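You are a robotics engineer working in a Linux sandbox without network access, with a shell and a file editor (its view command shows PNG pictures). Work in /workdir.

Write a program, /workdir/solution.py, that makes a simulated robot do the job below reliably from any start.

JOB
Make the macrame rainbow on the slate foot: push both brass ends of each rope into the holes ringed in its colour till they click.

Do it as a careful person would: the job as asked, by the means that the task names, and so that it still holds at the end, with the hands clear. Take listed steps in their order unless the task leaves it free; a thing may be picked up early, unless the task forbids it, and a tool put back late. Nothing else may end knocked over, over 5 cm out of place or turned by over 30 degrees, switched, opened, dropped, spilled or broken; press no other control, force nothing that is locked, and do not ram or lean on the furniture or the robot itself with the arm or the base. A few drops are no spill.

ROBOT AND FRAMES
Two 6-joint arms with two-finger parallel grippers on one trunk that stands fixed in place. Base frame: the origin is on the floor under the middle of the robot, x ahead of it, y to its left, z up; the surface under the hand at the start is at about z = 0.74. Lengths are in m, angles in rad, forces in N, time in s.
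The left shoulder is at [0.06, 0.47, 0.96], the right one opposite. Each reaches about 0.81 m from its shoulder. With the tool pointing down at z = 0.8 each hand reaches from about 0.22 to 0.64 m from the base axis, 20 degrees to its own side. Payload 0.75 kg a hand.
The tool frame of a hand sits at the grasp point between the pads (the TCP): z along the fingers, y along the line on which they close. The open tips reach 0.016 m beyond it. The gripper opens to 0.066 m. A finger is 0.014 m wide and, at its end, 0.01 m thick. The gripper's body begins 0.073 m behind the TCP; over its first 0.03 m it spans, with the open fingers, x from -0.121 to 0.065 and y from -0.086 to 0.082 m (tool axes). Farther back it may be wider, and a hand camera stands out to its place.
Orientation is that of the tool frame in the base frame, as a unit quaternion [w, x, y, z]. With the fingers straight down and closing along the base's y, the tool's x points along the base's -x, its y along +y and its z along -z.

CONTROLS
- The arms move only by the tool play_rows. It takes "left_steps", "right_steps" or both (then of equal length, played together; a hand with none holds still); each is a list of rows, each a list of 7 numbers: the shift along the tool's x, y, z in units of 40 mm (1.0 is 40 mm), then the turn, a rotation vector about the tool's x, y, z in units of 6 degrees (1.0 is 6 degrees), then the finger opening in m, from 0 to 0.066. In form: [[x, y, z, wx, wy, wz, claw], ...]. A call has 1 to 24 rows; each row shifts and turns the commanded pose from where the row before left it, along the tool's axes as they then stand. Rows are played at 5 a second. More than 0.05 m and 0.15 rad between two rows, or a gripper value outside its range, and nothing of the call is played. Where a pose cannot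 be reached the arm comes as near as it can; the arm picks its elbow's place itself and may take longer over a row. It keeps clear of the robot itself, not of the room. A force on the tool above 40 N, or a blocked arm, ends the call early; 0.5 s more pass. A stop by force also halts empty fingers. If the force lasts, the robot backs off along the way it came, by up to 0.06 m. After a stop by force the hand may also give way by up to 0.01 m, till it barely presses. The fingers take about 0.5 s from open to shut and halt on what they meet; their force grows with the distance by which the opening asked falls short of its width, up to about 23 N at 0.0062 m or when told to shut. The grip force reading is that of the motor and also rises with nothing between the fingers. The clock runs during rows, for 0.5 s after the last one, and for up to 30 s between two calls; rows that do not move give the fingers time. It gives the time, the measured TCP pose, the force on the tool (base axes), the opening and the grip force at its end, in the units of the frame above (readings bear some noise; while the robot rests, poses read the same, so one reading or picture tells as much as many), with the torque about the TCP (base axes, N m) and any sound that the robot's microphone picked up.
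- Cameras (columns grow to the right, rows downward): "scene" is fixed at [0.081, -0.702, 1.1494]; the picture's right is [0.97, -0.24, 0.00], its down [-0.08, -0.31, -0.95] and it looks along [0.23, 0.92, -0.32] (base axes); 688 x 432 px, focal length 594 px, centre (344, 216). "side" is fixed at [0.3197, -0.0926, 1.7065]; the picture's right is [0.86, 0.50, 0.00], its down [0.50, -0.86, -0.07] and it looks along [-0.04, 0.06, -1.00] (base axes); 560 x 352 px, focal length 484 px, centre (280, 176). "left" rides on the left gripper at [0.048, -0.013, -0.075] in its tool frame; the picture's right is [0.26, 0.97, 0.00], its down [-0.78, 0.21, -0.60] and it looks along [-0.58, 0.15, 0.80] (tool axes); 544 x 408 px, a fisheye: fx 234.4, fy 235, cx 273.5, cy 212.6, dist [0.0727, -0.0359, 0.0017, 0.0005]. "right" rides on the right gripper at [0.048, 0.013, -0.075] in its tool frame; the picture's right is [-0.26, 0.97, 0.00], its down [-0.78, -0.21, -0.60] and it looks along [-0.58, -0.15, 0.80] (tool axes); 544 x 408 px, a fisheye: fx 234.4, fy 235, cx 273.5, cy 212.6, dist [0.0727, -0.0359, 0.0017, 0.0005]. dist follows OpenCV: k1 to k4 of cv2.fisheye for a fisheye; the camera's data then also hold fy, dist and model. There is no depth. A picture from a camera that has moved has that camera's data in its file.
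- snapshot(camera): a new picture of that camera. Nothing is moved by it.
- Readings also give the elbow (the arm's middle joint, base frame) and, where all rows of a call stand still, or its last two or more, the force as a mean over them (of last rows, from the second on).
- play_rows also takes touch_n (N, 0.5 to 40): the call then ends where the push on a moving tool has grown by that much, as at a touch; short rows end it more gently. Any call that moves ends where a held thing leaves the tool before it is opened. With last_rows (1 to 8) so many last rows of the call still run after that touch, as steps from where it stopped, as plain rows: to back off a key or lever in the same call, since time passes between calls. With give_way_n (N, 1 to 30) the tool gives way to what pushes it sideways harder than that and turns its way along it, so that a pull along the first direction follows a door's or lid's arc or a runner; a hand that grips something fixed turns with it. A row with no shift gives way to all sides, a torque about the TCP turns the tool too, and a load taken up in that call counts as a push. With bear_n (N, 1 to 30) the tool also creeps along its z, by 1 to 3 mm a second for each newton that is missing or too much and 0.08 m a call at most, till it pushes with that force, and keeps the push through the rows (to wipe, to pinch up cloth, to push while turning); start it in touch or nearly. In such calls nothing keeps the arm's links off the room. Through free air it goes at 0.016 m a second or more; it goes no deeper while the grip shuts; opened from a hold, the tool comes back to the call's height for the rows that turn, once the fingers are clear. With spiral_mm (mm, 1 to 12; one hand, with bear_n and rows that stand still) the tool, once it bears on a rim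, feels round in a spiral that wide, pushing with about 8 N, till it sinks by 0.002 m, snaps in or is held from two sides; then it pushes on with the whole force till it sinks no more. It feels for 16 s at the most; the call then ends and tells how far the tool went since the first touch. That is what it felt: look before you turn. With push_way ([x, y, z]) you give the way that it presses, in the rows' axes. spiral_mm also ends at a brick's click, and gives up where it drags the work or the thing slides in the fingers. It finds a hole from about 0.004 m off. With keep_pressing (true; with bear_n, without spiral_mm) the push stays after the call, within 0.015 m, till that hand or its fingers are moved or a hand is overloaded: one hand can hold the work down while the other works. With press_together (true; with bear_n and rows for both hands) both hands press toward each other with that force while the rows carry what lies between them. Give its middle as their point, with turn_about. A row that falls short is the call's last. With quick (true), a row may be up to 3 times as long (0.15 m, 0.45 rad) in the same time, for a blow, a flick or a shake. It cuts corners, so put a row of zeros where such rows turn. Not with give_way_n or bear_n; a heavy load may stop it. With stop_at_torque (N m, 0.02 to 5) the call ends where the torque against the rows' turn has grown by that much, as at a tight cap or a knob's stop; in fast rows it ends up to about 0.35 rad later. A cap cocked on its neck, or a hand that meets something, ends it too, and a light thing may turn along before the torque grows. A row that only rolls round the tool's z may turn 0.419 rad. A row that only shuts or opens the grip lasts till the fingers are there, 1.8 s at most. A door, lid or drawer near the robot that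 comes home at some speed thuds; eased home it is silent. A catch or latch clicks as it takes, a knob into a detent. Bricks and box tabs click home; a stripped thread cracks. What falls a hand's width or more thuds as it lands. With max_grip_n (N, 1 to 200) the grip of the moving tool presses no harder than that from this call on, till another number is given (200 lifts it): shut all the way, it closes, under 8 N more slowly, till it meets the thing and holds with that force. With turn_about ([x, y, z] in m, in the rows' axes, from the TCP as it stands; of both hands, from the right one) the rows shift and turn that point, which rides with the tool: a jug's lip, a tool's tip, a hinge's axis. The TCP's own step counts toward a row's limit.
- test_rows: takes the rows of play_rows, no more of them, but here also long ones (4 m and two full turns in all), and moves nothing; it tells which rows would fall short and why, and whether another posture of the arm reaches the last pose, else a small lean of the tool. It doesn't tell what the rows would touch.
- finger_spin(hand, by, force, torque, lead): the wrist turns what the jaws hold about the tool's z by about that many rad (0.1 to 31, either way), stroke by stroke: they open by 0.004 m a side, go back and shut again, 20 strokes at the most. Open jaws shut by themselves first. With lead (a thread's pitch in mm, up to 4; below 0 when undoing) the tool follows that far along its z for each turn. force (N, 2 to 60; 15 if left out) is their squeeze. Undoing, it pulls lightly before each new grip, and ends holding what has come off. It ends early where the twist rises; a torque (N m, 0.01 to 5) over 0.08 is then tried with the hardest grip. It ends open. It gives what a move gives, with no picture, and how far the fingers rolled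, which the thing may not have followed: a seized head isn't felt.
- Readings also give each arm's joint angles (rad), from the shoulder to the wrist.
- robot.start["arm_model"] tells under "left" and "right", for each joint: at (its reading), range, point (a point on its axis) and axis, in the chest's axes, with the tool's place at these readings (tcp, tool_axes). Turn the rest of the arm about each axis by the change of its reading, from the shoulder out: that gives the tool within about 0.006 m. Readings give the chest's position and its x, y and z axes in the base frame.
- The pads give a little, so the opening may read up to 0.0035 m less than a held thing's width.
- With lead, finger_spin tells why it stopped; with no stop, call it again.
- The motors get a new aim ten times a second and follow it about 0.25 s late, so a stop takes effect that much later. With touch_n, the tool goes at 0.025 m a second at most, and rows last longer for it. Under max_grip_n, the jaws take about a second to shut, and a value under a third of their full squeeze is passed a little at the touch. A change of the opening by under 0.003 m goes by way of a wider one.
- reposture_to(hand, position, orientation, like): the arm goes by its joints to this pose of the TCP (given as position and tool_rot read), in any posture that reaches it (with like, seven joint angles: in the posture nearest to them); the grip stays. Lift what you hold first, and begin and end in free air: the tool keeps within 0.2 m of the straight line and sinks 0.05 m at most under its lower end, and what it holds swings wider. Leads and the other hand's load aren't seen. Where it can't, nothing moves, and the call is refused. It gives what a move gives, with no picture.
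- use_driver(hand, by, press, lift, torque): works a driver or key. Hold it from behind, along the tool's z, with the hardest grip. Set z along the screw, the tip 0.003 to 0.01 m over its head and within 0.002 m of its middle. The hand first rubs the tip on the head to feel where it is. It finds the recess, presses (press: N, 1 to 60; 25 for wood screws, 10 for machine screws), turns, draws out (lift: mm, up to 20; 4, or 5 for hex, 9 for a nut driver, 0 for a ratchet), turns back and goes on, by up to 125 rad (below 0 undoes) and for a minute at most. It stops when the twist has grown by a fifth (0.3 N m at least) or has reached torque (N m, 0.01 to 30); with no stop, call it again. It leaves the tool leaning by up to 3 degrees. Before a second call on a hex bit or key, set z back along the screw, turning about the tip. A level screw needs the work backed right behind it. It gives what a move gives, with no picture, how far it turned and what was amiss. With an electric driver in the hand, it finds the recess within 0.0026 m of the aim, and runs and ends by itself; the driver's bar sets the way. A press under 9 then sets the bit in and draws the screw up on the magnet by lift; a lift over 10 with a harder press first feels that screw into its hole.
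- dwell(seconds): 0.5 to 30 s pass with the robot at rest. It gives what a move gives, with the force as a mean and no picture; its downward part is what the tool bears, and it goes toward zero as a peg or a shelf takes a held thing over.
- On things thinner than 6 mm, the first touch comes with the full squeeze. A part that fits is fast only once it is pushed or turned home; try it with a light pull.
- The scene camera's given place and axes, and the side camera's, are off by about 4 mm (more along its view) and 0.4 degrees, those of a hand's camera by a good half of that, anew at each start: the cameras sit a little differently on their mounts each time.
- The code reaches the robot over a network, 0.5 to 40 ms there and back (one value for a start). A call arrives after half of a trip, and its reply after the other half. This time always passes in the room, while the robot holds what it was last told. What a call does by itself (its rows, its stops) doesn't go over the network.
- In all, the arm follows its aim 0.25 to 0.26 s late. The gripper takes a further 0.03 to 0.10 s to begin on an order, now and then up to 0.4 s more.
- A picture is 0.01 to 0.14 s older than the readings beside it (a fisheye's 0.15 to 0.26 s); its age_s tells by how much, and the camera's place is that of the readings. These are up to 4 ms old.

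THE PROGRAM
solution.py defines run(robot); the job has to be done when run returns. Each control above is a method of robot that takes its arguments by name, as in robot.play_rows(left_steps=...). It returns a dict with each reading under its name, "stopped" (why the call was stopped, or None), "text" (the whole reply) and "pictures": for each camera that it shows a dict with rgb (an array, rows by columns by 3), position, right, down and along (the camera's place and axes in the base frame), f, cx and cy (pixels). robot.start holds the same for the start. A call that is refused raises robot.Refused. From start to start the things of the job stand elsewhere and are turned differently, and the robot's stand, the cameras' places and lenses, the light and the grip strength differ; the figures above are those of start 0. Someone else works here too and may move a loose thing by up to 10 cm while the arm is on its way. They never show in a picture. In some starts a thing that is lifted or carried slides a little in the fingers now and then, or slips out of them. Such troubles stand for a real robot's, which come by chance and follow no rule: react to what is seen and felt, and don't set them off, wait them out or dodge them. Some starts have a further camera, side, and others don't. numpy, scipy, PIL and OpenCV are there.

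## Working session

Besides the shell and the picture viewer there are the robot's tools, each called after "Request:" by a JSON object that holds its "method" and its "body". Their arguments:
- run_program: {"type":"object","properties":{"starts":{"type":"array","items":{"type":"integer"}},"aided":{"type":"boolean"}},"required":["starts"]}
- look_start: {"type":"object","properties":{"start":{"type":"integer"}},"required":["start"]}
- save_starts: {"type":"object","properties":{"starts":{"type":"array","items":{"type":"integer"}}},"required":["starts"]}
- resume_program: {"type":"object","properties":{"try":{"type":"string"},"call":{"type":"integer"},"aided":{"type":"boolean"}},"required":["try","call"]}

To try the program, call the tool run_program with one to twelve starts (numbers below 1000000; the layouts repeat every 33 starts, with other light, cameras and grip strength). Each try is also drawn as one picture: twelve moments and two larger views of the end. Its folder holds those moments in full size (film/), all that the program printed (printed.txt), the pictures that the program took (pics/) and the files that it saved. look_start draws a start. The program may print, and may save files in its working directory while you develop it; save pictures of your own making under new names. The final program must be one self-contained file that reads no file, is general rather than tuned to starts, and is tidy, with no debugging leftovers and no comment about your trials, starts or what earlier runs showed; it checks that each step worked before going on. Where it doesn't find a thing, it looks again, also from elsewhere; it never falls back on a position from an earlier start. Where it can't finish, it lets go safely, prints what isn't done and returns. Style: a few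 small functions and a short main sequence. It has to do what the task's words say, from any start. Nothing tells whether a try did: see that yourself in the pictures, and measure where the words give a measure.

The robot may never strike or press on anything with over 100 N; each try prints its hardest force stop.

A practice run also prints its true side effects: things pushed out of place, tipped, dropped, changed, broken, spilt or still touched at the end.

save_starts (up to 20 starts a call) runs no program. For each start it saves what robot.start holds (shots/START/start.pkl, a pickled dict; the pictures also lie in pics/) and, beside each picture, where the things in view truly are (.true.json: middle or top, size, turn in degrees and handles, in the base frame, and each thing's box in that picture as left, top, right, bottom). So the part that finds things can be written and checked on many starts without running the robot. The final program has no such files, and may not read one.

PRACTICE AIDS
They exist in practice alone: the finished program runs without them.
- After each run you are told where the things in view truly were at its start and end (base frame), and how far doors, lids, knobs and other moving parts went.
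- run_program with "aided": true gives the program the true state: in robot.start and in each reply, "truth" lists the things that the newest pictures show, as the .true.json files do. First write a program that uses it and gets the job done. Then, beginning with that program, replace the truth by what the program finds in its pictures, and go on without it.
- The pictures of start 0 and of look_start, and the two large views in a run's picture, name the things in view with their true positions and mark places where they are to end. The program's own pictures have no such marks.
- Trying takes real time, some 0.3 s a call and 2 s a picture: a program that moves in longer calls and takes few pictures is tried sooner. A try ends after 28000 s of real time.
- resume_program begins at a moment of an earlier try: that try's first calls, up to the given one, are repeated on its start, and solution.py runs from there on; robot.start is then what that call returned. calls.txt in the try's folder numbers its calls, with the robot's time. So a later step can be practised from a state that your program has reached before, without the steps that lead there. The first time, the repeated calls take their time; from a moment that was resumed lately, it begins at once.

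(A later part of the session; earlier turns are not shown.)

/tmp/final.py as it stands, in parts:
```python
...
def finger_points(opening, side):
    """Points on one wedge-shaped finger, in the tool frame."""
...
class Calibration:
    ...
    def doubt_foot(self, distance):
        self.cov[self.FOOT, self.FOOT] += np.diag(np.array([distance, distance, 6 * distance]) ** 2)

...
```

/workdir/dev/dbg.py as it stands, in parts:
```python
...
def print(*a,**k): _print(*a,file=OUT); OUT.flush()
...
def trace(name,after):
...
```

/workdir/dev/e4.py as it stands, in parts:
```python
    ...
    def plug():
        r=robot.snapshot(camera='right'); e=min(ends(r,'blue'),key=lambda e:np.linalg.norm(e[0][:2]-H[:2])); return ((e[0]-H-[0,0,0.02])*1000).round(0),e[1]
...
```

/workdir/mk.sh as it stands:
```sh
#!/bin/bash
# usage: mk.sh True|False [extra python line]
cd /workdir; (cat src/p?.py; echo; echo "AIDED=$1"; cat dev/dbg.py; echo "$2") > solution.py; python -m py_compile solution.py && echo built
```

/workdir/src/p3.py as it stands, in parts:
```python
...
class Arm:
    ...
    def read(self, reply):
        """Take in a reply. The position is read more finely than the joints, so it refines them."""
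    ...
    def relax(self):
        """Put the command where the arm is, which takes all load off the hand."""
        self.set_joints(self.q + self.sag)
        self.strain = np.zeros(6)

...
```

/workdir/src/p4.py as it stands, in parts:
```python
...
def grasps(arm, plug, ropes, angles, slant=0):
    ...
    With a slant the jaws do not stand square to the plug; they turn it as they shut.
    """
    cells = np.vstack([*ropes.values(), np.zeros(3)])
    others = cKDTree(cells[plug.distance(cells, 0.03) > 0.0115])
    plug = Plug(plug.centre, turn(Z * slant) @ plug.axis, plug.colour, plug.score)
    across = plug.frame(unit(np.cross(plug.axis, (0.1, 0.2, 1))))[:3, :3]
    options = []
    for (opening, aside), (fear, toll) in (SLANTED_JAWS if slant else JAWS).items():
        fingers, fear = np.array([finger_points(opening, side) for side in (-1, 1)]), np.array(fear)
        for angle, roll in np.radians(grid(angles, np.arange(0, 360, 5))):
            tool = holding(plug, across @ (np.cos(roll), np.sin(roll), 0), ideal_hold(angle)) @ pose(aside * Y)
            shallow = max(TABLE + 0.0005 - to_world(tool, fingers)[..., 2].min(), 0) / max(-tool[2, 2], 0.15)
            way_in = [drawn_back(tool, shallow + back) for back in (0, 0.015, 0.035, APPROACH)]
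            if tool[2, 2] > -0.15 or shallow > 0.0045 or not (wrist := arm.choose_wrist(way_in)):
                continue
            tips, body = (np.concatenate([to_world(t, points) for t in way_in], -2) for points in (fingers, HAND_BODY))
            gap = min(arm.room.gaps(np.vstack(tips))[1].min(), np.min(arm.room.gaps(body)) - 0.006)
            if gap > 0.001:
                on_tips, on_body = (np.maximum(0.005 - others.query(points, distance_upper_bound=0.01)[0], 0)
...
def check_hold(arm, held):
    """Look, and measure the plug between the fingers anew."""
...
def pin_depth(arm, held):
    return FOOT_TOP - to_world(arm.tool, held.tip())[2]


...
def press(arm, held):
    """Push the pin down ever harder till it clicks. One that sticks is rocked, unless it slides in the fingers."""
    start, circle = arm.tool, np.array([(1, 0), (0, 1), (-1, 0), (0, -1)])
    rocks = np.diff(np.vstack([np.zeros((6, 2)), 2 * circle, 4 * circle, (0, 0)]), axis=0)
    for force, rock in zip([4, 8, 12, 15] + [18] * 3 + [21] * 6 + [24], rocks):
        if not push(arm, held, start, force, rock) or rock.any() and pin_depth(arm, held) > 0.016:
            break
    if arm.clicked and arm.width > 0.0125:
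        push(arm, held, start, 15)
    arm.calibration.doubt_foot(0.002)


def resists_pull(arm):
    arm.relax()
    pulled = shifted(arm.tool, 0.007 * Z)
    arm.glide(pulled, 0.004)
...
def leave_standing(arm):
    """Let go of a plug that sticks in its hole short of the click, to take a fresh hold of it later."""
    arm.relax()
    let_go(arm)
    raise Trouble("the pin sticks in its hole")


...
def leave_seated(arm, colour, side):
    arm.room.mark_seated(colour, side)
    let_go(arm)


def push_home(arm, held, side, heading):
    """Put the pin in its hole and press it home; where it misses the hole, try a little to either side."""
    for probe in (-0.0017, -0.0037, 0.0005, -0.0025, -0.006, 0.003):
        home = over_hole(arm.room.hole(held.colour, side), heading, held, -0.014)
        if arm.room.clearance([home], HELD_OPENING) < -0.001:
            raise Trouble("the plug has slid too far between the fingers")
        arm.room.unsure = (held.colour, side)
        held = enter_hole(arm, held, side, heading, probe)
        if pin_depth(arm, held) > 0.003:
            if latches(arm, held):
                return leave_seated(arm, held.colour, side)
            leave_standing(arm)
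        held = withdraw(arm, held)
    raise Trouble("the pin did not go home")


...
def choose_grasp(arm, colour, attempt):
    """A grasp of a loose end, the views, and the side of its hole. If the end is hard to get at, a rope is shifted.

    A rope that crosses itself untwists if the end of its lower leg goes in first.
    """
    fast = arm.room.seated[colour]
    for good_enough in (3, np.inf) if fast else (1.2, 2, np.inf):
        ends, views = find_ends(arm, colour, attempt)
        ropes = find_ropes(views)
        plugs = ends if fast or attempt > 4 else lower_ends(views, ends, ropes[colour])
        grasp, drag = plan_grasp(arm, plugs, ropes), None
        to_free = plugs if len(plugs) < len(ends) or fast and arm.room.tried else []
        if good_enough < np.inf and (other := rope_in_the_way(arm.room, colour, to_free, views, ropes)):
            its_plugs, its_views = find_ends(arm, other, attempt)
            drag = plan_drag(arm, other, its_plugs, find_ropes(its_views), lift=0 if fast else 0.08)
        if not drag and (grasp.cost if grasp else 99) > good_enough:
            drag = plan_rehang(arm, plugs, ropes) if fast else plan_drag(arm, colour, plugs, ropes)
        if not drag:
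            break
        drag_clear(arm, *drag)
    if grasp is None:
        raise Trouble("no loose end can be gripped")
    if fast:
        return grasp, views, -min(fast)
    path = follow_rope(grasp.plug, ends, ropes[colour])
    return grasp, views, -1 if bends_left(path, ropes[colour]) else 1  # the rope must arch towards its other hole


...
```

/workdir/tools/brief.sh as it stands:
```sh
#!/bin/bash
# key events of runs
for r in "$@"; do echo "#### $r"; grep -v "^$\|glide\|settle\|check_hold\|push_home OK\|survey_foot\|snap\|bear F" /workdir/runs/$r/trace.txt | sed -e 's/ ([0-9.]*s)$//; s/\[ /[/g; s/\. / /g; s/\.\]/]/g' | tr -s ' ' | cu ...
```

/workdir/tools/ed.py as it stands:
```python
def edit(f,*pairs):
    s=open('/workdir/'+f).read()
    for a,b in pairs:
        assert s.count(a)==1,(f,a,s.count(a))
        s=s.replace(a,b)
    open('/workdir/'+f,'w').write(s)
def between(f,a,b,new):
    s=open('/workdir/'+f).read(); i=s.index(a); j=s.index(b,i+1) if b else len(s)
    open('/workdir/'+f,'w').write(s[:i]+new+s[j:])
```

```bash
cd /workdir; python - <<'E'
exec(open('/workdir/tools/ed.py').read())
edit('src/p4.py',
('''        fingers, fear = np.array([finger_points(opening, side) for side in (-1, 1)]), np.array(fear)
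''','''        fingers, fear = np.array([finger_points(opening, side) for side in (-1, 1)]), np.array(fear)
        toll += 1.2 * (opening < 0.025 and not plug.colour)  # a piece of rope is gripped without a close look
'''),
('''        plugs = ends if fast or attempt > 4 else''','''        plugs = ends if fast or attempt > 7 else'''),
('''        to_free = plugs if len(plugs) < len(ends) or fast and arm.room.tried else []
''','''        to_free = plugs if attempt % 3 < 2 and (len(plugs) < len(ends) or fast and arm.room.tried) else []
'''))
E
tools/brief.sh 059_start556 | cut -c1-190 | sed -n 1,135p
```

```text
#### 059_start556
[34 29s v10] loose_ends red 0.61@[259 -54 748][-0.5 -0.9 -0.1] 0.59@[323 24 748][0.1 -1 -0 ]
[40 35s v12] loose_ends red 0.81@[260 -54 748][-0.5 -0.9 -0.1] 0.68@[212 -14 790][-0.2 -0.5 0.8]
[40 35s v12] plan_grasp cost 1.17 at [260 -54 748] (foot [-249 -4 -24]) ax [-0.51 -0.86 -0.06] z [-0.27 -0.33 -0.91] op 0.020 y0.0 wrist 1
[40 35s v12] bends_left True
[43 41s v13] refine_plug moved [0.1 -0.2 -0.1] score 0.87 close 0.91
[47 47s v14] sidestep 0.4 score 0.92
red rope: something is in the fingers' way
[56 62s v14] recover opening 0.066
[74 76s v20] loose_ends red 0.59@[260 -54 748][-0.5 -0.9 -0 ] 0.58@[323 24 748][0.1 -1 -0 ]
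[80 82s v22] loose_ends red 0.78@[259 -54 748][-0.5 -0.9 -0 ]
[80 82s v22] plan_grasp cost 2.88 at [259 -54 748] (foot [-249 -4 -24]) ax [-0.51 -0.86 -0.03] z [-0.21 -0.38 -0.9 ] op 0.020 y-0.0 wrist 1
[80 82s v22] plan_drag cost 1.67 at [274 -32 748] (foot [-241 21 -24]) ax [-0.38 -0.93 0 ] z [-0.02 0.01 -1 ] op 0.020 y-0.0 wrist 1 shift [ 60 -240 8] n2
red rope: something is in the fingers' way
[91 107s v22] recover opening 0.066
[110 122s v28] loose_ends red 0.65@[260 -54 750][-0.5 -0.9 -0.1] 0.53@[323 25 749][0 -1 0]
[116 129s v30] loose_ends red 0.76@[260 -53 752][-0.5 -0.8 -0.3] 0.66@[323 25 749][0 -1 0]
[116 129s v30] crosses_on_top True
[116 129s v30] plan_grasp cost 1.40 at [260 -53 752] (foot [-248 -3 -20]) ax [-0.46 -0.83 -0.3 ] z [-0.28 -0.06 -0.96] op 0.021 y-3.5 wrist 1
[116 129s v30] rope_in_the_way yellow
[135 149s v36] loose_ends yellow 0.68@[344 42 747][-0.1 1 -0 ] 0.67@[296 45 749][0.3 1 0.1]
[141 155s v38] loose_ends yellow 0.77@[347 63 749][0.2 1 -0 ] 0.71@[345 42 748][-0.1 1 -0 ]
[141 155s v38] plan_drag cost 0.20 at [322 -66 748] (foot [-186 1 -24]) ax [-0.74 -0.67 0 ] z [-0 0 -1] op 0.029 y-0.0 wrist 1 shift [ 60 -120 8] n3
[154 191s v38] drag_clear done
[172 205s v44] loose_ends red 0.69@[326 28 750][0.2 -1 -0.1]
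[178 212s v46] loose_ends red 0.76@[327 28 752][0.2 -0.9 -0.3] 0.63@[257 -57 750][-0.5 -0.9 -0.1]
[178 212s v46] plan_grasp cost 0.39 at [327 28 752] (foot [-206 92 -20]) ax [0.2 -0.95 -0.26] z [0.44 -0.16 -0.88] op 0.021 y3.5 wrist 1
[178 212s v46] bends_left False
[181 218s v47] refine_plug moved [-0 -0.1 -0.5] score 0.78 close 0.76
[184 221s v48] sidestep 0.0 score 0.02
red rope: something is in the fingers' way
[196 239s v48] recover opening 0.066
[215 254s v54] loose_ends red 0.75@[340 32 753][0.4 -0.9 -0.2] 0.62@[259 -54 748][-0.5 -0.8 0 ]
[221 260s v56] loose_ends red 0.80@[340 32 754][0.4 -0.9 -0.2] 0.80@[259 -53 748][-0.6 -0.8 -0 ]
[221 260s v56] plan_grasp cost 1.55 at [340 32 754] (foot [-195 100 -18]) ax [0.42 -0.88 -0.23] z [0.24 -0.17 -0.96] op 0.020 y0.0 wrist 1
[221 260s v56] plan_drag cost 0.58 at [300 8 748] (foot [-227 66 -24]) ax [-0.65 -0.76 0 ] z [0.04 -0.04 -1 ] op 0.029 y0.0 wrist 1 shift [-40 -220 8] n2
[236 296s v56] drag_clear done
[255 311s v62] loose_ends red 0.51@[216 -258 749][-0.6 -0.8 0 ]
[258 316s v63] loose_ends red 0.70@[217 -259 749][-0.6 -0.8 0 ]
[258 316s v63] plan_grasp cost 1.76 at [217 -259 749] (foot [-235 -212 -23]) ax [-0.57 -0.82 0.03] z [-0.51 -0.25 -0.83] op 0.021 y-3.5 wrist 1
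[258 316s v63] bends_left True
[261 322s v64] refine_plug moved [0.7 -0.6 -1.2] score 0.79 close 0.88
[264 325s v65] sidestep 0.5 score 0.93
red rope: the grip is too shallow
[276 342s v66] recover opening 0.066
[297 360s v72] loose_ends red 
[297 360s v72] plan_grasp none
[297 360s v72] plan_drag cost 0.19 at [273 -181 748] (foot [-202 -122 -24]) ax [-0.71 -0.71 0 ] z [-0.01 0.01 -1 ] op 0.029 y0.0 wrist 1 shift [ 80 -220 8] n2
[311 393s v72] drag_clear done
[332 412s v78] loose_ends red 0.62@[289 -460 748][-0.6 -0.8 -0 ]
[338 418s v80] loose_ends red 0.89@[289 -460 748][-0.6 -0.8 -0 ]
[338 418s v80] plan_grasp cost 0.26 at [289 -460 748] (foot [-112 -387 -24]) ax [-0.56 -0.83 -0.02] z [-0.23 -0.39 -0.89] op 0.029 y0.0 wrist 1
[338 418s v80] bends_left True
[341 424s v81] refine_plug moved [0.3 0.2 0 ] score 0.96 close 0.97
[344 428s v82] sidestep 0.3 score 0.99
[351 436s v83] pick_up held [3.4 0 16.4] ang 65 fit 0.32 w 0.0144
[367 456s v85] carry_first heading -0 side -1
[380 473s v87] enter_hole probe -1.7 depth 0.6 tip [ 0.6 -90.6 -0.6]
[384 477s v88] withdraw depth -6.5
[393 490s v89] enter_hole probe -3.7 depth 0.6 tip [-1.4 -89.4 -0.6]
[397 494s v90] withdraw depth -7.4
[404 505s v91] enter_hole probe 0.5 depth 4.3 tip [ 2.4 -92.5 -4.3]
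[409 511s v91] press True depth 14.0
[427 532s v94] loose_ends red 0.58@[422 -133 761][-0.6 -0.2 -0.8]
[434 539s v96] loose_ends red 0.69@[422 -133 760][-0.6 -0.2 -0.8]
[434 539s v96] plan_grasp cost 0.40 at [422 -133 760] (foot [-71 -36 -12]) ax [-0.6 -0.2 -0.78] z [0.3 0.3 -0.91] op 0.021 y-3.5 wrist 1
[439 548s v97] refine_plug moved [0.5 -0 -0.3] score 0.71 close 0.69
[442 553s v98] sidestep -0.1 score 0.70
[448 560s v99] pick_up held [-1.6 0 14.9] ang 69 fit 0.41 w 0.0145
[456 568s v99] carry_second heading 8
[463 577s v101] enter_hole probe -1.7 depth 3.6 tip [0.4 91.9 -3.6]
[468 584s v101] press True depth 13.8
[481 599s v103] inspect {'red': {1, -1}, 'yellow': set(), 'blue': set()}
[501 617s v109] loose_ends yellow 0.71@[451 -76 748][0.4 0.9 -0 ] 0.65@[357 -67 750][-0 1 -0.1]
[507 625s v111] loose_ends yellow 0.86@[452 -75 748][0.4 0.9 -0 ] 0.77@[357 -66 748][-0 1 -0]
[507 625s v111] plan_grasp cost 0.41 at [357 -66 748] (foot [-151 10 -24]) ax [-0.03 1 -0.01] z [-0.03 0.46 -0.89] op 0.029 y-0.0 wrist 1
[507 625s v111] bends_left True
[514 637s v112] refine_plug moved [-0.1 0.1 0.3] score 0.82 close 0.88
[517 641s v113] sidestep -0.2 score 0.91
[522 647s v114] pick_up held [3.2 -0 14 ] ang 65 fit 0.59 w 0.0146
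[538 665s v116] carry_first heading 0 side -1
[546 676s v118] enter_hole probe -1.7 depth 4.6 tip [ 0.9 -63.9 -4.6]
[555 688s v118] press True depth 18.3
[573 709s v121] loose_ends yellow 0.83@[451 -116 767][-0.3 -0.1 -1 ]
[573 709s v121] plan_grasp cost 2.09 at [451 -116 767] (foot [-46 -13 -5]) ax [-0.28 -0.08 -0.96] z [0.47 -0.29 -0.84] op 0.021 y3.5 wrist 1
[576 713s v122] refine_plug moved [0.2 0.2 -0.4] score 0.92 close 0.90
[582 721s v123] sidestep -0.2 score 0.91
[588 728s v124] pick_up held [1.8 0 16 ] ang 44 fit 0.24 w 0.0146
[593 733s v124] carry_second heading 4
[608 753s v127] enter_hole probe -1.7 depth 3.9 tip [1.1 63.8 -3.9]
[614 761s v127] press True depth 14.5
[627 776s v129] inspect {'red': {1, -1}, 'yellow': {1, -1}, 'blue': set()}
[647 793s v135] loose_ends blue 0.63@[364 -339 751][-0.2 1 0.1]
[655 800s v137] loose_ends blue 0.72@[364 -339 751][-0.2 1 0.1]
[655 800s v137] plan_grasp cost 0.00 at [364 -339 751] (foot [-68 -250 -21]) ax [-0.16 0.98 0.08] z [0.03 0.55 -0.84] op 0.029 y0.0 wrist 1
[655 800s v137] bends_left False
[661 808s v138] refine_plug moved [0.2 0 -0.1] score 0.65 close 0.45
[669 819s v139] sidestep 0.3 score 0.76
[676 827s v140] pick_up held [1.1 -0 14.4] ang 64 fit 0.70 w 0.0146
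[692 845s v142] carry_first heading 0 side 1
[718 879s v146] enter_hole probe -1.7 depth 0.1 tip [-0 37.7 -0.1]
[722 883s v147] withdraw depth -4.8
[742 910s v149] enter_hole probe -3.7 depth 0.3 tip [-2.1 37.7 -0.3]
[746 914s v150] withdraw depth -4.6
[754 927s v151] enter_hole probe 0.5 depth 3.4 tip [2.3 35.5 -3.4]
[766 943s v151] press False depth 22.0
blue rope: the pin sticks in its hole
[771 952s v151] recover opening 0.066
[777 957s v153] inspect {'red': {1, -1}, 'yellow': {1, -1}, 'blue': set()}
[796 973s v159] loose_ends blue 0.79@[432 -100 748][1 -0.2 -0.1] 0.77@[444 -63 750][0.9 -0.3 -0.2]
[796 973s v159] plan_grasp cost 0.06 at [444 -63 750] (foot [-68 37 -22]) ax [0.93 -0.32 -0.2 ] z [0.28 -0.06 -0.96] op 0.029 y0.0 wrist 1
[796 973s v159] bends_left True
[799 978s v160] refine_plug moved [-0.1 -0 0.1] score 0.87 close 0.90
[803 984s v161] sidestep 0.1 score 0.92
[813 996s v162] pick_up held [3.3 0 13.9] ang 68 fit 0.35 w 0.0145
 [818] REFUSED reposture_to it found no way there; nothing moved
[830 1020s v164] carry_first heading 0 side -1
[839 1031s v166] enter_hole probe -1.7 depth 5.6 tip [-0.2 -36 -5.6]
[846 1041s v166] press True depth 13.8
[868 1067s v170] loose_ends blue 0.83@[467 -104 789][-0.4 -0.1 -0.9]
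[868 1067s v170] plan_grasp cost 0.51 at [467 -104 789] (foot [-34 4 17]) ax [-0.41 -0.09 -0.91] z [0.61 -0.19 -0.77] op 0.029 y-0.0 wrist 1
[871 1073s v171] refine_plug moved [0.5 0.1 -0.6] score 0.89 close 0.90
[873 1075s v172] sidestep 0.1 score 0.92
[878 1080s v173] pick_up held [4.6 0 12.3] ang 53 fit 0.20 w 0.0146
[883 1086s v173] carry_second heading 8
[891 1096s v175] enter_hole probe -1.7 depth 4.4 tip [1.2 35.6 -4.4]
[898 1105s v175] press True depth 13.8
[911 1121s v177] inspect {'red': {1, -1}, 'yellow': {1, -1}, 'blue': {1, -1}}
RSS 365
SEATED {'red': {1, -1}, 'yellow': {1, -1}, 'blue': {1, -1}}
```

```bash
cd /workdir; cat > tools/probestat.py <<'E'
import re,glob,sys,collections
S=collections.defaultdict(list)
for f in sorted(glob.glob('/workdir/runs/0*/trace.txt')):
    if int(f.split('/')[3][:3])<int(sys.argv[1]): continue
    seq=[]
    for line in open(f):
        m=re.search(r'enter_hole probe (\S+) depth (\S+) tip \[ *(\S+) ',line)
        if m: seq.append((float(m[1]),float(m[2]),float(m[3])))
        elif seq and re.search(r'press (True|False)|rope: ',line):
            S[(seq[-1][0],'True' in line)].append((f.split('/')[3][9:],seq[-1][1:])); seq=[]
import numpy as np
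for k in sorted(S): print(k,len(S[k]),np.percentile([s[1] for s in S[k]],[5,50,95],axis=0).T.round(1).tolist(), collections.Counter(s[0] for s in S[k]).most_common(30) if len(S[k])<60 else '')
E
python tools/probestat.py 35
```

```text
(-3.7, True) 5 [[3.7, 4.1, 5.9], [-3.0, -1.0, 0.1]] [('75', 1), ('81', 1), ('102', 1), ('268', 1), ('274', 1)]
(-2.5, False) 1 [[3.1, 3.1, 3.1], [0.5, 0.5, 0.5]] [('70', 1)]
(-1.7, False) 29 [[3.2, 4.1, 6.4], [-1.0, 0.4, 1.7]] [('269', 6), ('271', 4), ('253', 3), ('290', 3), ('267', 2), ('268', 2), ('273', 2), ('275', 2), ('83', 1), ('257', 1), ('241', 1), ('270', 1), ('274', 1)]
(-1.7, True) 336 [[3.4, 4.4, 6.2], [-0.8, 0.2, 1.3]] 
(0.5, False) 3 [[3.5, 4.1, 4.9], [1.6, 1.8, 2.2]] [('70', 1), ('268', 1), ('556', 1)]
(0.5, True) 19 [[3.8, 4.4, 6.9], [1.3, 2.0, 2.7]] [('571', 3), ('100', 2), ('68', 1), ('109', 1), ('262', 1), ('257', 1), ('488', 1), ('268', 1), ('269', 1), ('270', 1), ('271', 1), ('275', 1), ('521', 1), ('531', 1), ('532', 1), ('556', 1)]
```

```bash
cd /workdir; python - <<'E'
exec(open('/workdir/tools/ed.py').read())
edit('src/p4.py',
('''    arm.calibration.doubt_foot(0.002)


def resists_pull(arm):
    arm.relax()
''','''    arm.calibration.doubt_foot(0.002)
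    arm.relax()


def resists_pull(arm):
'''),
("(-0.0017, -0.0037, 0.0005, -0.0025, -0.006, 0.003)","(-0.0015, 0.0005, -0.0037, -0.0025, 0.003, -0.006)"),
('''                return leave_seated(arm, held.colour, side)
            leave_standing(arm)
''','''                return leave_seated(arm, held.colour, side)
            held = check_hold(arm, held)
            if pin_depth(arm, held) > 0.005:
                leave_standing(arm)
'''))
E
./mk.sh True "G['max']=20"; cat src/p?.py | awk 'length>120'; python -c "print([n%33 for n in (604,637,670,589,622,655,594,595,596,600,601,602)])"
```

```text
built
[10, 10, 10, 28, 28, 28, 0, 1, 2, 6, 7, 8]
```

Request:
{"method": "run_program", "body": {"starts": [604,637,670,589,622,655,594,595,596,600,601,602], "aided": true}}

```text
start 604: the program ran to its end; ended at 777 s after 630 calls; force stops 0; side effects: none; picture: runs/060_start604/film.png
truly, at the start (base frame, m): blue rope middle [0.343, 0.016, 0.747]; blue rope brass end middle [0.346, 0.081, 0.748], turned -31.0 degrees; blue rope brass end middle [0.382, 0.063, 0.748], turned 155.0 degrees; yellow rope middle [0.289, -0.056, 0.753]; yellow rope brass end middle [0.265, 0.021, 0.748], turned -3.0 degrees; yellow rope brass end middle [0.305, 0.021, 0.748], turned -175.0 degrees; red rope middle [0.221, -0.101, 0.747]; red rope brass end middle [0.19, 0.0, 0.748], turned 9.0 degrees; red rope brass end middle [0.229, 0.004, 0.748], turned -174.0 degrees; slate rainbow foot middle [0.461, -0.052, 0.756], turned -90.0 degrees; rainbow picture card middle [0.518, 0.2, 0.803], turned -87.0 degrees; white cord middle [0.616, -0.188, 0.741]; maroon cord middle [0.616, 0.098, 0.741]
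truly, at the end (base frame, m): blue rope middle [0.458, -0.05, 0.838]; blue rope brass end middle [0.457, -0.089, 0.778], turned 2.0 degrees; blue rope brass end middle [0.459, -0.018, 0.778], turned 2.0 degrees; yellow rope middle [0.463, -0.054, 0.858]; yellow rope brass end middle [0.46, 0.009, 0.778], turned -34.0 degrees; yellow rope brass end middle [0.457, -0.117, 0.779], turned -2.0 degrees; red rope middle [0.465, -0.054, 0.877]; red rope brass end middle [0.456, -0.145, 0.778], turned 5.0 degrees; red rope brass end middle [0.461, 0.038, 0.778], turned -4.0 degrees; slate rainbow foot middle [0.458, -0.054, 0.756], turned -91.0 degrees; white cord middle [0.616, -0.188, 0.741]; rainbow picture card middle [0.518, 0.2, 0.803], turned -87.0 degrees
SEATED {'red': {1, -1}, 'yellow': {1, -1}, 'blue': {1, -1}}

start 637: the program ran to its end; ended at 718 s after 585 calls; force stops 0; side effects: none; picture: runs/060_start637/film.png
truly, at the start (base frame, m): blue rope middle [0.343, 0.016, 0.747]; blue rope brass end middle [0.346, 0.081, 0.748], turned -31.0 degrees; blue rope brass end middle [0.382, 0.063, 0.748], turned 155.0 degrees; yellow rope middle [0.289, -0.056, 0.753]; yellow rope brass end middle [0.265, 0.021, 0.748], turned -3.0 degrees; yellow rope brass end middle [0.305, 0.021, 0.748], turned -175.0 degrees; red rope middle [0.221, -0.101, 0.747]; red rope brass end middle [0.19, 0.0, 0.748], turned 9.0 degrees; red rope brass end middle [0.229, 0.004, 0.748], turned -174.0 degrees; slate rainbow foot middle [0.461, -0.052, 0.756], turned -90.0 degrees; rainbow picture card middle [0.518, 0.2, 0.803], turned -87.0 degrees
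truly, at the end (base frame, m): blue rope middle [0.463, -0.048, 0.837]; blue rope brass end middle [0.46, -0.088, 0.778], turned -2.0 degrees; blue rope brass end middle [0.461, -0.016, 0.778], turned -18.0 degrees; yellow rope middle [0.453, -0.051, 0.857]; yellow rope brass end middle [0.462, 0.011, 0.778], turned 1.0 degrees; yellow rope brass end middle [0.459, -0.115, 0.778], turned -4.0 degrees; red rope middle [0.473, -0.052, 0.876]; red rope brass end middle [0.458, -0.144, 0.778], turned 29.0 degrees; red rope brass end middle [0.462, 0.039, 0.778], turned -2.0 degrees; slate rainbow foot middle [0.46, -0.052, 0.756], turned -91.0 degrees
SEATED {'red': {1, -1}, 'yellow': {1, -1}, 'blue': {1, -1}}

start 670: the program ran to its end; ended at 688 s after 573 calls; force stops 0; side effects: none; picture: runs/060_start670/film.png
truly, at the start (base frame, m): blue rope middle [0.343, 0.016, 0.747]; blue rope brass end middle [0.346, 0.081, 0.748], turned -31.0 degrees; blue rope brass end middle [0.382, 0.063, 0.748], turned 155.0 degrees; yellow rope middle [0.289, -0.056, 0.753]; yellow rope brass end middle [0.265, 0.021, 0.748], turned -3.0 degrees; yellow rope brass end middle [0.305, 0.021, 0.748], turned -175.0 degrees; red rope middle [0.221, -0.101, 0.747]; red rope brass end middle [0.19, 0.0, 0.748], turned 9.0 degrees; red rope brass end middle [0.229, 0.004, 0.748], turned -174.0 degrees; slate rainbow foot middle [0.461, -0.052, 0.756], turned -90.0 degrees; rainbow picture card middle [0.518, 0.2, 0.803], turned -87.0 degrees; white cord middle [0.616, -0.188, 0.741]
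truly, at the end (base frame, m): blue rope middle [0.462, -0.047, 0.837]; blue rope brass end middle [0.46, -0.088, 0.778], turned -5.0 degrees; blue rope brass end middle [0.461, -0.016, 0.778], turned -6.0 degrees; yellow rope middle [0.464, -0.051, 0.858]; yellow rope brass end middle [0.461, 0.011, 0.778], turned -26.0 degrees; yellow rope brass end middle [0.46, -0.115, 0.779], turned 0.0 degrees; red rope middle [0.473, -0.052, 0.876]; red rope brass end middle [0.46, -0.144, 0.778], turned 31.0 degrees; red rope brass end middle [0.461, 0.039, 0.778], turned -2.0 degrees; slate rainbow foot middle [0.46, -0.052, 0.756], turned -91.0 degrees; white cord middle [0.616, -0.188, 0.741]
SEATED {'red': {1, -1}, 'yellow': {1, -1}, 'blue': {1, -1}}

start 589: the program ran to its end; ended at 1409 s after 1156 calls; force stops 0; side effects: none; picture: runs/060_start589/film.png
truly, at the start (base frame, m): blue rope middle [0.336, 0.083, 0.762]; blue rope brass end middle [0.324, 0.019, 0.748], turned -174.0 degrees; blue rope brass end middle [0.381, 0.035, 0.749], turned -78.0 degrees; yellow rope middle [0.315, -0.011, 0.747]; yellow rope brass end middle [0.298, 0.075, 0.748], turned -6.0 degrees; yellow rope brass end middle [0.349, 0.069, 0.748], turned -132.0 degrees; red rope middle [0.285, 0.044, 0.755]; red rope brass end middle [0.257, -0.06, 0.748], turned -16.0 degrees; red rope brass end middle [0.2, -0.029, 0.749], turned -55.0 degrees; rainbow picture card middle [0.517, 0.147, 0.803], turned -84.0 degrees; slate rainbow foot middle [0.501, -0.116, 0.756], turned -105.0 degrees; white cord middle [0.616, -0.238, 0.741]; maroon cord middle [0.616, 0.048, 0.741]
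truly, at the end (base frame, m): blue rope middle [0.391, -0.059, 0.748]; blue rope brass end middle [0.454, -0.058, 0.748], turned -137.0 degrees; blue rope brass end middle [0.444, -0.096, 0.748], turned -98.0 degrees; yellow rope middle [0.503, -0.117, 0.857]; yellow rope brass end middle [0.483, -0.177, 0.778], turned -16.0 degrees; yellow rope brass end middle [0.517, -0.055, 0.778], turned -28.0 degrees; red rope middle [0.494, -0.115, 0.875]; red rope brass end middle [0.475, -0.205, 0.778], turned -43.0 degrees; red rope brass end middle [0.525, -0.028, 0.778], turned -18.0 degrees; slate rainbow foot middle [0.5, -0.116, 0.756], turned -106.0 degrees; rainbow picture card middle [0.517, 0.147, 0.803], turned -84.0 degrees; maroon cord middle [0.616, 0.048, 0.741]; white cord middle [0.616, -0.238, 0.741]
SEATED {'red': {1}, 'yellow': {1, -1}, 'blue': set()}

start 622: the program ran to its end; ended at 869 s after 718 calls; force stops 0; side effects: none; picture: runs/060_start622/film.png
truly, at the start (base frame, m): blue rope middle [0.336, 0.083, 0.762]; blue rope brass end middle [0.324, 0.019, 0.748], turned -174.0 degrees; blue rope brass end middle [0.381, 0.035, 0.749], turned -78.0 degrees; yellow rope middle [0.315, -0.011, 0.747]; yellow rope brass end middle [0.298, 0.075, 0.748], turned -6.0 degrees; yellow rope brass end middle [0.349, 0.069, 0.748], turned -132.0 degrees; red rope middle [0.285, 0.043, 0.755]; red rope brass end middle [0.257, -0.06, 0.748], turned -16.0 degrees; red rope brass end middle [0.199, -0.029, 0.749], turned -55.0 degrees; rainbow picture card middle [0.518, 0.147, 0.803], turned -84.0 degrees; slate rainbow foot middle [0.501, -0.116, 0.756], turned -105.0 degrees; maroon cord middle [0.616, 0.048, 0.741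]; white cord middle [0.616, -0.238, 0.741]
truly, at the end (base frame, m): blue rope middle [0.496, -0.114, 0.838]; blue rope brass end middle [0.509, -0.084, 0.778], turned 167.0 degrees; blue rope brass end middle [0.488, -0.152, 0.778], turned 168.0 degrees; yellow rope middle [0.5, -0.118, 0.857]; yellow rope brass end middle [0.48, -0.179, 0.779], turned -17.0 degrees; yellow rope brass end middle [0.517, -0.057, 0.778], turned -22.0 degrees; red rope middle [0.494, -0.118, 0.875]; red rope brass end middle [0.472, -0.205, 0.778], turned -13.0 degrees; red rope brass end middle [0.525, -0.03, 0.778], turned -23.0 degrees; slate rainbow foot middle [0.498, -0.118, 0.756], turned -107.0 degrees; white cord middle [0.616, -0.238, 0.741]; rainbow picture card middle [0.518, 0.147, 0.803], turned -84.0 degrees
SEATED {'red': {1, -1}, 'yellow': {1, -1}, 'blue': {1, -1}}

start 655: the program ran to its end; ended at 808 s after 659 calls; force stops 0; side effects: none; picture: runs/060_start655/film.png
truly, at the start (base frame, m): blue rope middle [0.336, 0.083, 0.762]; blue rope brass end middle [0.324, 0.019, 0.748], turned -174.0 degrees; blue rope brass end middle [0.381, 0.035, 0.749], turned -78.0 degrees; yellow rope middle [0.315, -0.011, 0.747]; yellow rope brass end middle [0.298, 0.075, 0.748], turned -6.0 degrees; yellow rope brass end middle [0.349, 0.069, 0.748], turned -132.0 degrees; red rope middle [0.285, 0.043, 0.755]; red rope brass end middle [0.257, -0.06, 0.748], turned -16.0 degrees; red rope brass end middle [0.199, -0.029, 0.749], turned -55.0 degrees; slate rainbow foot middle [0.501, -0.116, 0.756], turned -105.0 degrees; rainbow picture card middle [0.518, 0.147, 0.803], turned -84.0 degrees; white cord middle [0.616, -0.238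, 0.741]; maroon cord middle [0.616, 0.048, 0.741]
truly, at the end (base frame, m): blue rope middle [0.496, -0.113, 0.838]; blue rope brass end middle [0.508, -0.083, 0.778], turned 159.0 degrees; blue rope brass end middle [0.488, -0.152, 0.778], turned 164.0 degrees; yellow rope middle [0.5, -0.117, 0.857]; yellow rope brass end middle [0.48, -0.179, 0.779], turned -6.0 degrees; yellow rope brass end middle [0.516, -0.057, 0.778], turned -15.0 degrees; red rope middle [0.493, -0.117, 0.875]; red rope brass end middle [0.472, -0.206, 0.779], turned -31.0 degrees; red rope brass end middle [0.524, -0.03, 0.778], turned -21.0 degrees; slate rainbow foot middle [0.498, -0.118, 0.756], turned -107.0 degrees; rainbow picture card middle [0.518, 0.147, 0.803], turned -84.0 degrees; white cord middle [0.616, -0.238, 0.741]; maroon cord middle [0.616, 0.048, 0.741]
SEATED {'red': {1, -1}, 'yellow': {1, -1}, 'blue': {1, -1}}

start 594: the program ran to its end; ended at 682 s after 574 calls; force stops 0; side effects: none; picture: runs/060_start594/film.png
truly, at the start (base frame, m): blue rope middle [0.357, -0.038, 0.747]; blue rope brass end middle [0.352, 0.025, 0.748], turned -15.0 degrees; blue rope brass end middle [0.391, 0.016, 0.748], turned 168.0 degrees; yellow rope middle [0.242, -0.026, 0.757]; yellow rope brass end middle [0.26, 0.057, 0.748], turned -114.0 degrees; yellow rope brass end middle [0.305, 0.031, 0.748], turned 157.0 degrees; red rope middle [0.247, -0.117, 0.753]; red rope brass end middle [0.198, -0.015, 0.748], turned -154.0 degrees; red rope brass end middle [0.264, -0.019, 0.748], turned 178.0 degrees; slate rainbow foot middle [0.508, -0.08, 0.756], turned -107.0 degrees; rainbow picture card middle [0.504, 0.179, 0.803], turned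 -79.0 degrees; white cord middle [0.616, -0.238, 0.741]; maroon cord middle [0.616, 0.048, 0.741]
truly, at the end (base frame, m): blue rope middle [0.507, -0.08, 0.838]; blue rope brass end middle [0.497, -0.114, 0.778], turned -17.0 degrees; blue rope brass end middle [0.517, -0.046, 0.778], turned 9.0 degrees; yellow rope middle [0.497, -0.079, 0.855]; yellow rope brass end middle [0.488, -0.141, 0.778], turned -47.0 degrees; yellow rope brass end middle [0.526, -0.02, 0.778], turned -38.0 degrees; red rope middle [0.5, -0.076, 0.874]; red rope brass end middle [0.48, -0.168, 0.779], turned 11.0 degrees; red rope brass end middle [0.534, 0.007, 0.778], turned 6.0 degrees; slate rainbow foot middle [0.507, -0.08, 0.756], turned -107.0 degrees; white cord middle [0.616, -0.238, 0.741]; rainbow picture card middle [0.504, 0.179, 0.803], turned -79.0 degrees; maroon cord middle [0.616, 0.048, 0.741]
SEATED {'red': {1, -1}, 'yellow': {1, -1}, 'blue': {1, -1}}

start 595: the program ran to its end; ended at 730 s after 613 calls; force stops 0; side effects: none; picture: runs/060_start595/film.png
truly, at the start (base frame, m): blue rope middle [0.316, -0.084, 0.747]; blue rope brass end middle [0.315, -0.022, 0.748], turned -149.0 degrees; blue rope brass end middle [0.355, -0.033, 0.748], turned 162.0 degrees; yellow rope middle [0.3, -0.176, 0.75]; yellow rope brass end middle [0.274, -0.08, 0.748], turned 176.0 degrees; yellow rope brass end middle [0.384, -0.127, 0.75], turned 119.0 degrees; red rope middle [0.173, -0.249, 0.746]; red rope brass end middle [0.193, -0.146, 0.748], turned -103.0 degrees; red rope brass end middle [0.23, -0.16, 0.748], turned 158.0 degrees; rainbow picture card middle [0.468, 0.118, 0.803], turned -110.0 degrees; slate rainbow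 foot middle [0.448, -0.142, 0.756], turned -95.0 degrees; maroon cord middle [0.616, -0.002, 0.741]; white cord middle [0.616, -0.288, 0.741]
truly, at the end (base frame, m): blue rope middle [0.447, -0.144, 0.838]; blue rope brass end middle [0.443, -0.178, 0.778], turned -11.0 degrees; blue rope brass end middle [0.45, -0.107, 0.778], turned -5.0 degrees; yellow rope middle [0.436, -0.139, 0.855]; yellow rope brass end middle [0.44, -0.206, 0.779], turned -39.0 degrees; yellow rope brass end middle [0.453, -0.08, 0.778], turned -30.0 degrees; red rope middle [0.455, -0.145, 0.877]; red rope brass end middle [0.437, -0.234, 0.778], turned -1.0 degrees; red rope brass end middle [0.456, -0.052, 0.779], turned -12.0 degrees; slate rainbow foot middle [0.446, -0.143, 0.756], turned -96.0 degrees; white cord middle [0.616, -0.288, 0.741]
SEATED {'red': {1, -1}, 'yellow': {1, -1}, 'blue': {1, -1}}

start 596: the program ran to its end; ended at 522 s after 458 calls; force stops 0; side effects: none; picture: runs/060_start596/film.png
truly, at the start (base frame, m): blue rope middle [0.397, -0.155, 0.747]; blue rope brass end middle [0.382, -0.094, 0.748], turned -115.0 degrees; blue rope brass end middle [0.421, -0.096, 0.748], turned 177.0 degrees; yellow rope middle [0.346, -0.049, 0.747]; yellow rope brass end middle [0.338, 0.036, 0.748], turned -24.0 degrees; yellow rope brass end middle [0.377, 0.03, 0.748], turned 175.0 degrees; red rope middle [0.267, -0.077, 0.747]; red rope brass end middle [0.262, 0.028, 0.748], turned -3.0 degrees; red rope brass end middle [0.301, 0.025, 0.748], turned 174.0 degrees; rainbow picture card middle [0.425, 0.189, 0.803], turned -95.0 degrees; slate rainbow foot middle [0.512, -0.08, 0.756], turned -96.0 degrees; maroon cord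 middle [0.616, 0.048, 0.741]; white cord middle [0.616, -0.238, 0.741]
truly, at the end (base frame, m): blue rope middle [0.512, -0.08, 0.838]; blue rope brass end middle [0.506, -0.115, 0.778], turned -7.0 degrees; blue rope brass end middle [0.514, -0.044, 0.778], turned -7.0 degrees; yellow rope middle [0.511, -0.08, 0.858]; yellow rope brass end middle [0.503, -0.143, 0.778], turned -15.0 degrees; yellow rope brass end middle [0.518, -0.017, 0.778], turned -4.0 degrees; red rope middle [0.519, -0.083, 0.877]; red rope brass end middle [0.5, -0.171, 0.778], turned 26.0 degrees; red rope brass end middle [0.521, 0.011, 0.778], turned 12.0 degrees; slate rainbow foot middle [0.51, -0.08, 0.756], turned -96.0 degrees; white cord middle [0.616, -0.238, 0.741]; rainbow picture card middle [0.425, 0.189, 0.803], turned -95.0 degrees
SEATED {'red': {1, -1}, 'yellow': {1, -1}, 'blue': {1, -1}}

start 600: the program ran to its end; ended at 615 s after 504 calls; force stops 0; side effects: none; picture: runs/060_start600/film.png
truly, at the start (base frame, m): blue rope middle [0.346, -0.134, 0.747]; blue rope brass end middle [0.337, -0.071, 0.748], turned 178.0 degrees; blue rope brass end middle [0.377, -0.079, 0.748], turned 169.0 degrees; yellow rope middle [0.283, -0.161, 0.753]; yellow rope brass end middle [0.265, -0.079, 0.748], turned -136.0 degrees; yellow rope brass end middle [0.305, -0.079, 0.748], turned -107.0 degrees; red rope middle [0.253, -0.107, 0.747]; red rope brass end middle [0.221, -0.006, 0.748], turned 7.0 degrees; red rope brass end middle [0.26, -0.001, 0.748], turned -174.0 degrees; rainbow picture card middle [0.46, 0.148, 0.803], turned -108.0 degrees; slate rainbow foot middle [0.49, -0.129, 0.756], turned -68.0 degrees; maroon cord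 middle [0.616, -0.002, 0.741]; white cord middle [0.616, -0.288, 0.741]
truly, at the end (base frame, m): blue rope middle [0.485, -0.13, 0.838]; blue rope brass end middle [0.499, -0.165, 0.778], turned 23.0 degrees; blue rope brass end middle [0.473, -0.099, 0.778], turned 38.0 degrees; yellow rope middle [0.48, -0.135, 0.858]; yellow rope brass end middle [0.509, -0.191, 0.778], turned 23.0 degrees; yellow rope brass end middle [0.462, -0.072, 0.778], turned 25.0 degrees; red rope middle [0.494, -0.127, 0.877]; red rope brass end middle [0.519, -0.217, 0.778], turned 50.0 degrees; red rope brass end middle [0.452, -0.046, 0.778], turned 21.0 degrees; slate rainbow foot middle [0.486, -0.132, 0.756], turned -68.0 degrees; white cord middle [0.616, -0.288, 0.741]
SEATED {'red': {1, -1}, 'yellow': {1, -1}, 'blue': {1, -1}}

start 601: the program ran to its end; ended at 507 s after 441 calls; force stops 0; side effects: none; picture: runs/060_start601/film.png
truly, at the start (base frame, m): blue rope middle [0.413, -0.144, 0.747]; blue rope brass end middle [0.391, -0.085, 0.748], turned 179.0 degrees; blue rope brass end middle [0.431, -0.083, 0.748], turned -178.0 degrees; yellow rope middle [0.354, -0.096, 0.748]; yellow rope brass end middle [0.337, -0.013, 0.748], turned 180.0 degrees; yellow rope brass end middle [0.377, -0.012, 0.748], turned -179.0 degrees; red rope middle [0.293, -0.159, 0.747]; red rope brass end middle [0.256, -0.063, 0.748], turned 20.0 degrees; red rope brass end middle [0.294, -0.05, 0.748], turned -159.0 degrees; rainbow picture card middle [0.456, 0.158, 0.803], turned -92.0 degrees; slate rainbow foot middle [0.515, -0.139, 0.756], turned -100.0 degrees; white cord middle [0.666, -0.288, 0.741]; maroon cord middle [0.666, -0.002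, 0.741]
truly, at the end (base frame, m): blue rope middle [0.515, -0.14, 0.838]; blue rope brass end middle [0.507, -0.175, 0.778], turned -12.0 degrees; blue rope brass end middle [0.52, -0.104, 0.778], turned -24.0 degrees; yellow rope middle [0.512, -0.141, 0.858]; yellow rope brass end middle [0.502, -0.202, 0.778], turned -10.0 degrees; yellow rope brass end middle [0.525, -0.077, 0.778], turned -10.0 degrees; red rope middle [0.525, -0.148, 0.876]; red rope brass end middle [0.497, -0.229, 0.778], turned 19.0 degrees; red rope brass end middle [0.53, -0.049, 0.778], turned -9.0 degrees; slate rainbow foot middle [0.513, -0.139, 0.756], turned -100.0 degrees; white cord middle [0.666, -0.288, 0.741]
SEATED {'red': {1, -1}, 'yellow': {1, -1}, 'blue': {1, -1}}

start 602: the program ran to its end; ended at 809 s after 667 calls; force stops 0; side effects: none; picture: runs/060_start602/film.png
truly, at the start (base frame, m): blue rope middle [0.353, -0.089, 0.747]; blue rope brass end middle [0.333, -0.028, 0.748], turned -117.0 degrees; blue rope brass end middle [0.373, -0.028, 0.748], turned -179.0 degrees; yellow rope middle [0.331, -0.036, 0.752]; yellow rope brass end middle [0.311, 0.045, 0.748], turned 3.0 degrees; yellow rope brass end middle [0.351, 0.047, 0.748], turned -177.0 degrees; red rope middle [0.258, -0.115, 0.747]; red rope brass end middle [0.203, -0.025, 0.748], turned 22.0 degrees; red rope brass end middle [0.24, -0.011, 0.748], turned -160.0 degrees; slate rainbow foot middle [0.461, -0.093, 0.756], turned -99.0 degrees; rainbow picture card middle [0.488, 0.177, 0.803], turned -107.0 degrees; white cord middle [0.616, -0.238, 0.741]; maroon cord middle [0.616, 0.048, 0.741]
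truly, at the end (base frame, m): blue rope middle [0.459, -0.093, 0.838]; blue rope brass end middle [0.453, -0.128, 0.778], turned -10.0 degrees; blue rope brass end middle [0.465, -0.058, 0.778], turned -12.0 degrees; yellow rope middle [0.455, -0.094, 0.858]; yellow rope brass end middle [0.448, -0.156, 0.779], turned -3.0 degrees; yellow rope brass end middle [0.47, -0.03, 0.778], turned -10.0 degrees; red rope middle [0.469, -0.093, 0.876]; red rope brass end middle [0.444, -0.183, 0.778], turned 46.0 degrees; red rope brass end middle [0.475, -0.003, 0.778], turned 15.0 degrees; slate rainbow foot middle [0.459, -0.093, 0.756], turned -100.0 degrees; white cord middle [0.616, -0.238, 0.741]; maroon cord middle [0.616, 0.048, 0.741]; rainbow picture card middle [0.488, 0.177, 0.803], turned -107.0 degrees
SEATED {'red': {1, -1}, 'yellow': {1, -1}, 'blue': {1, -1}}
```

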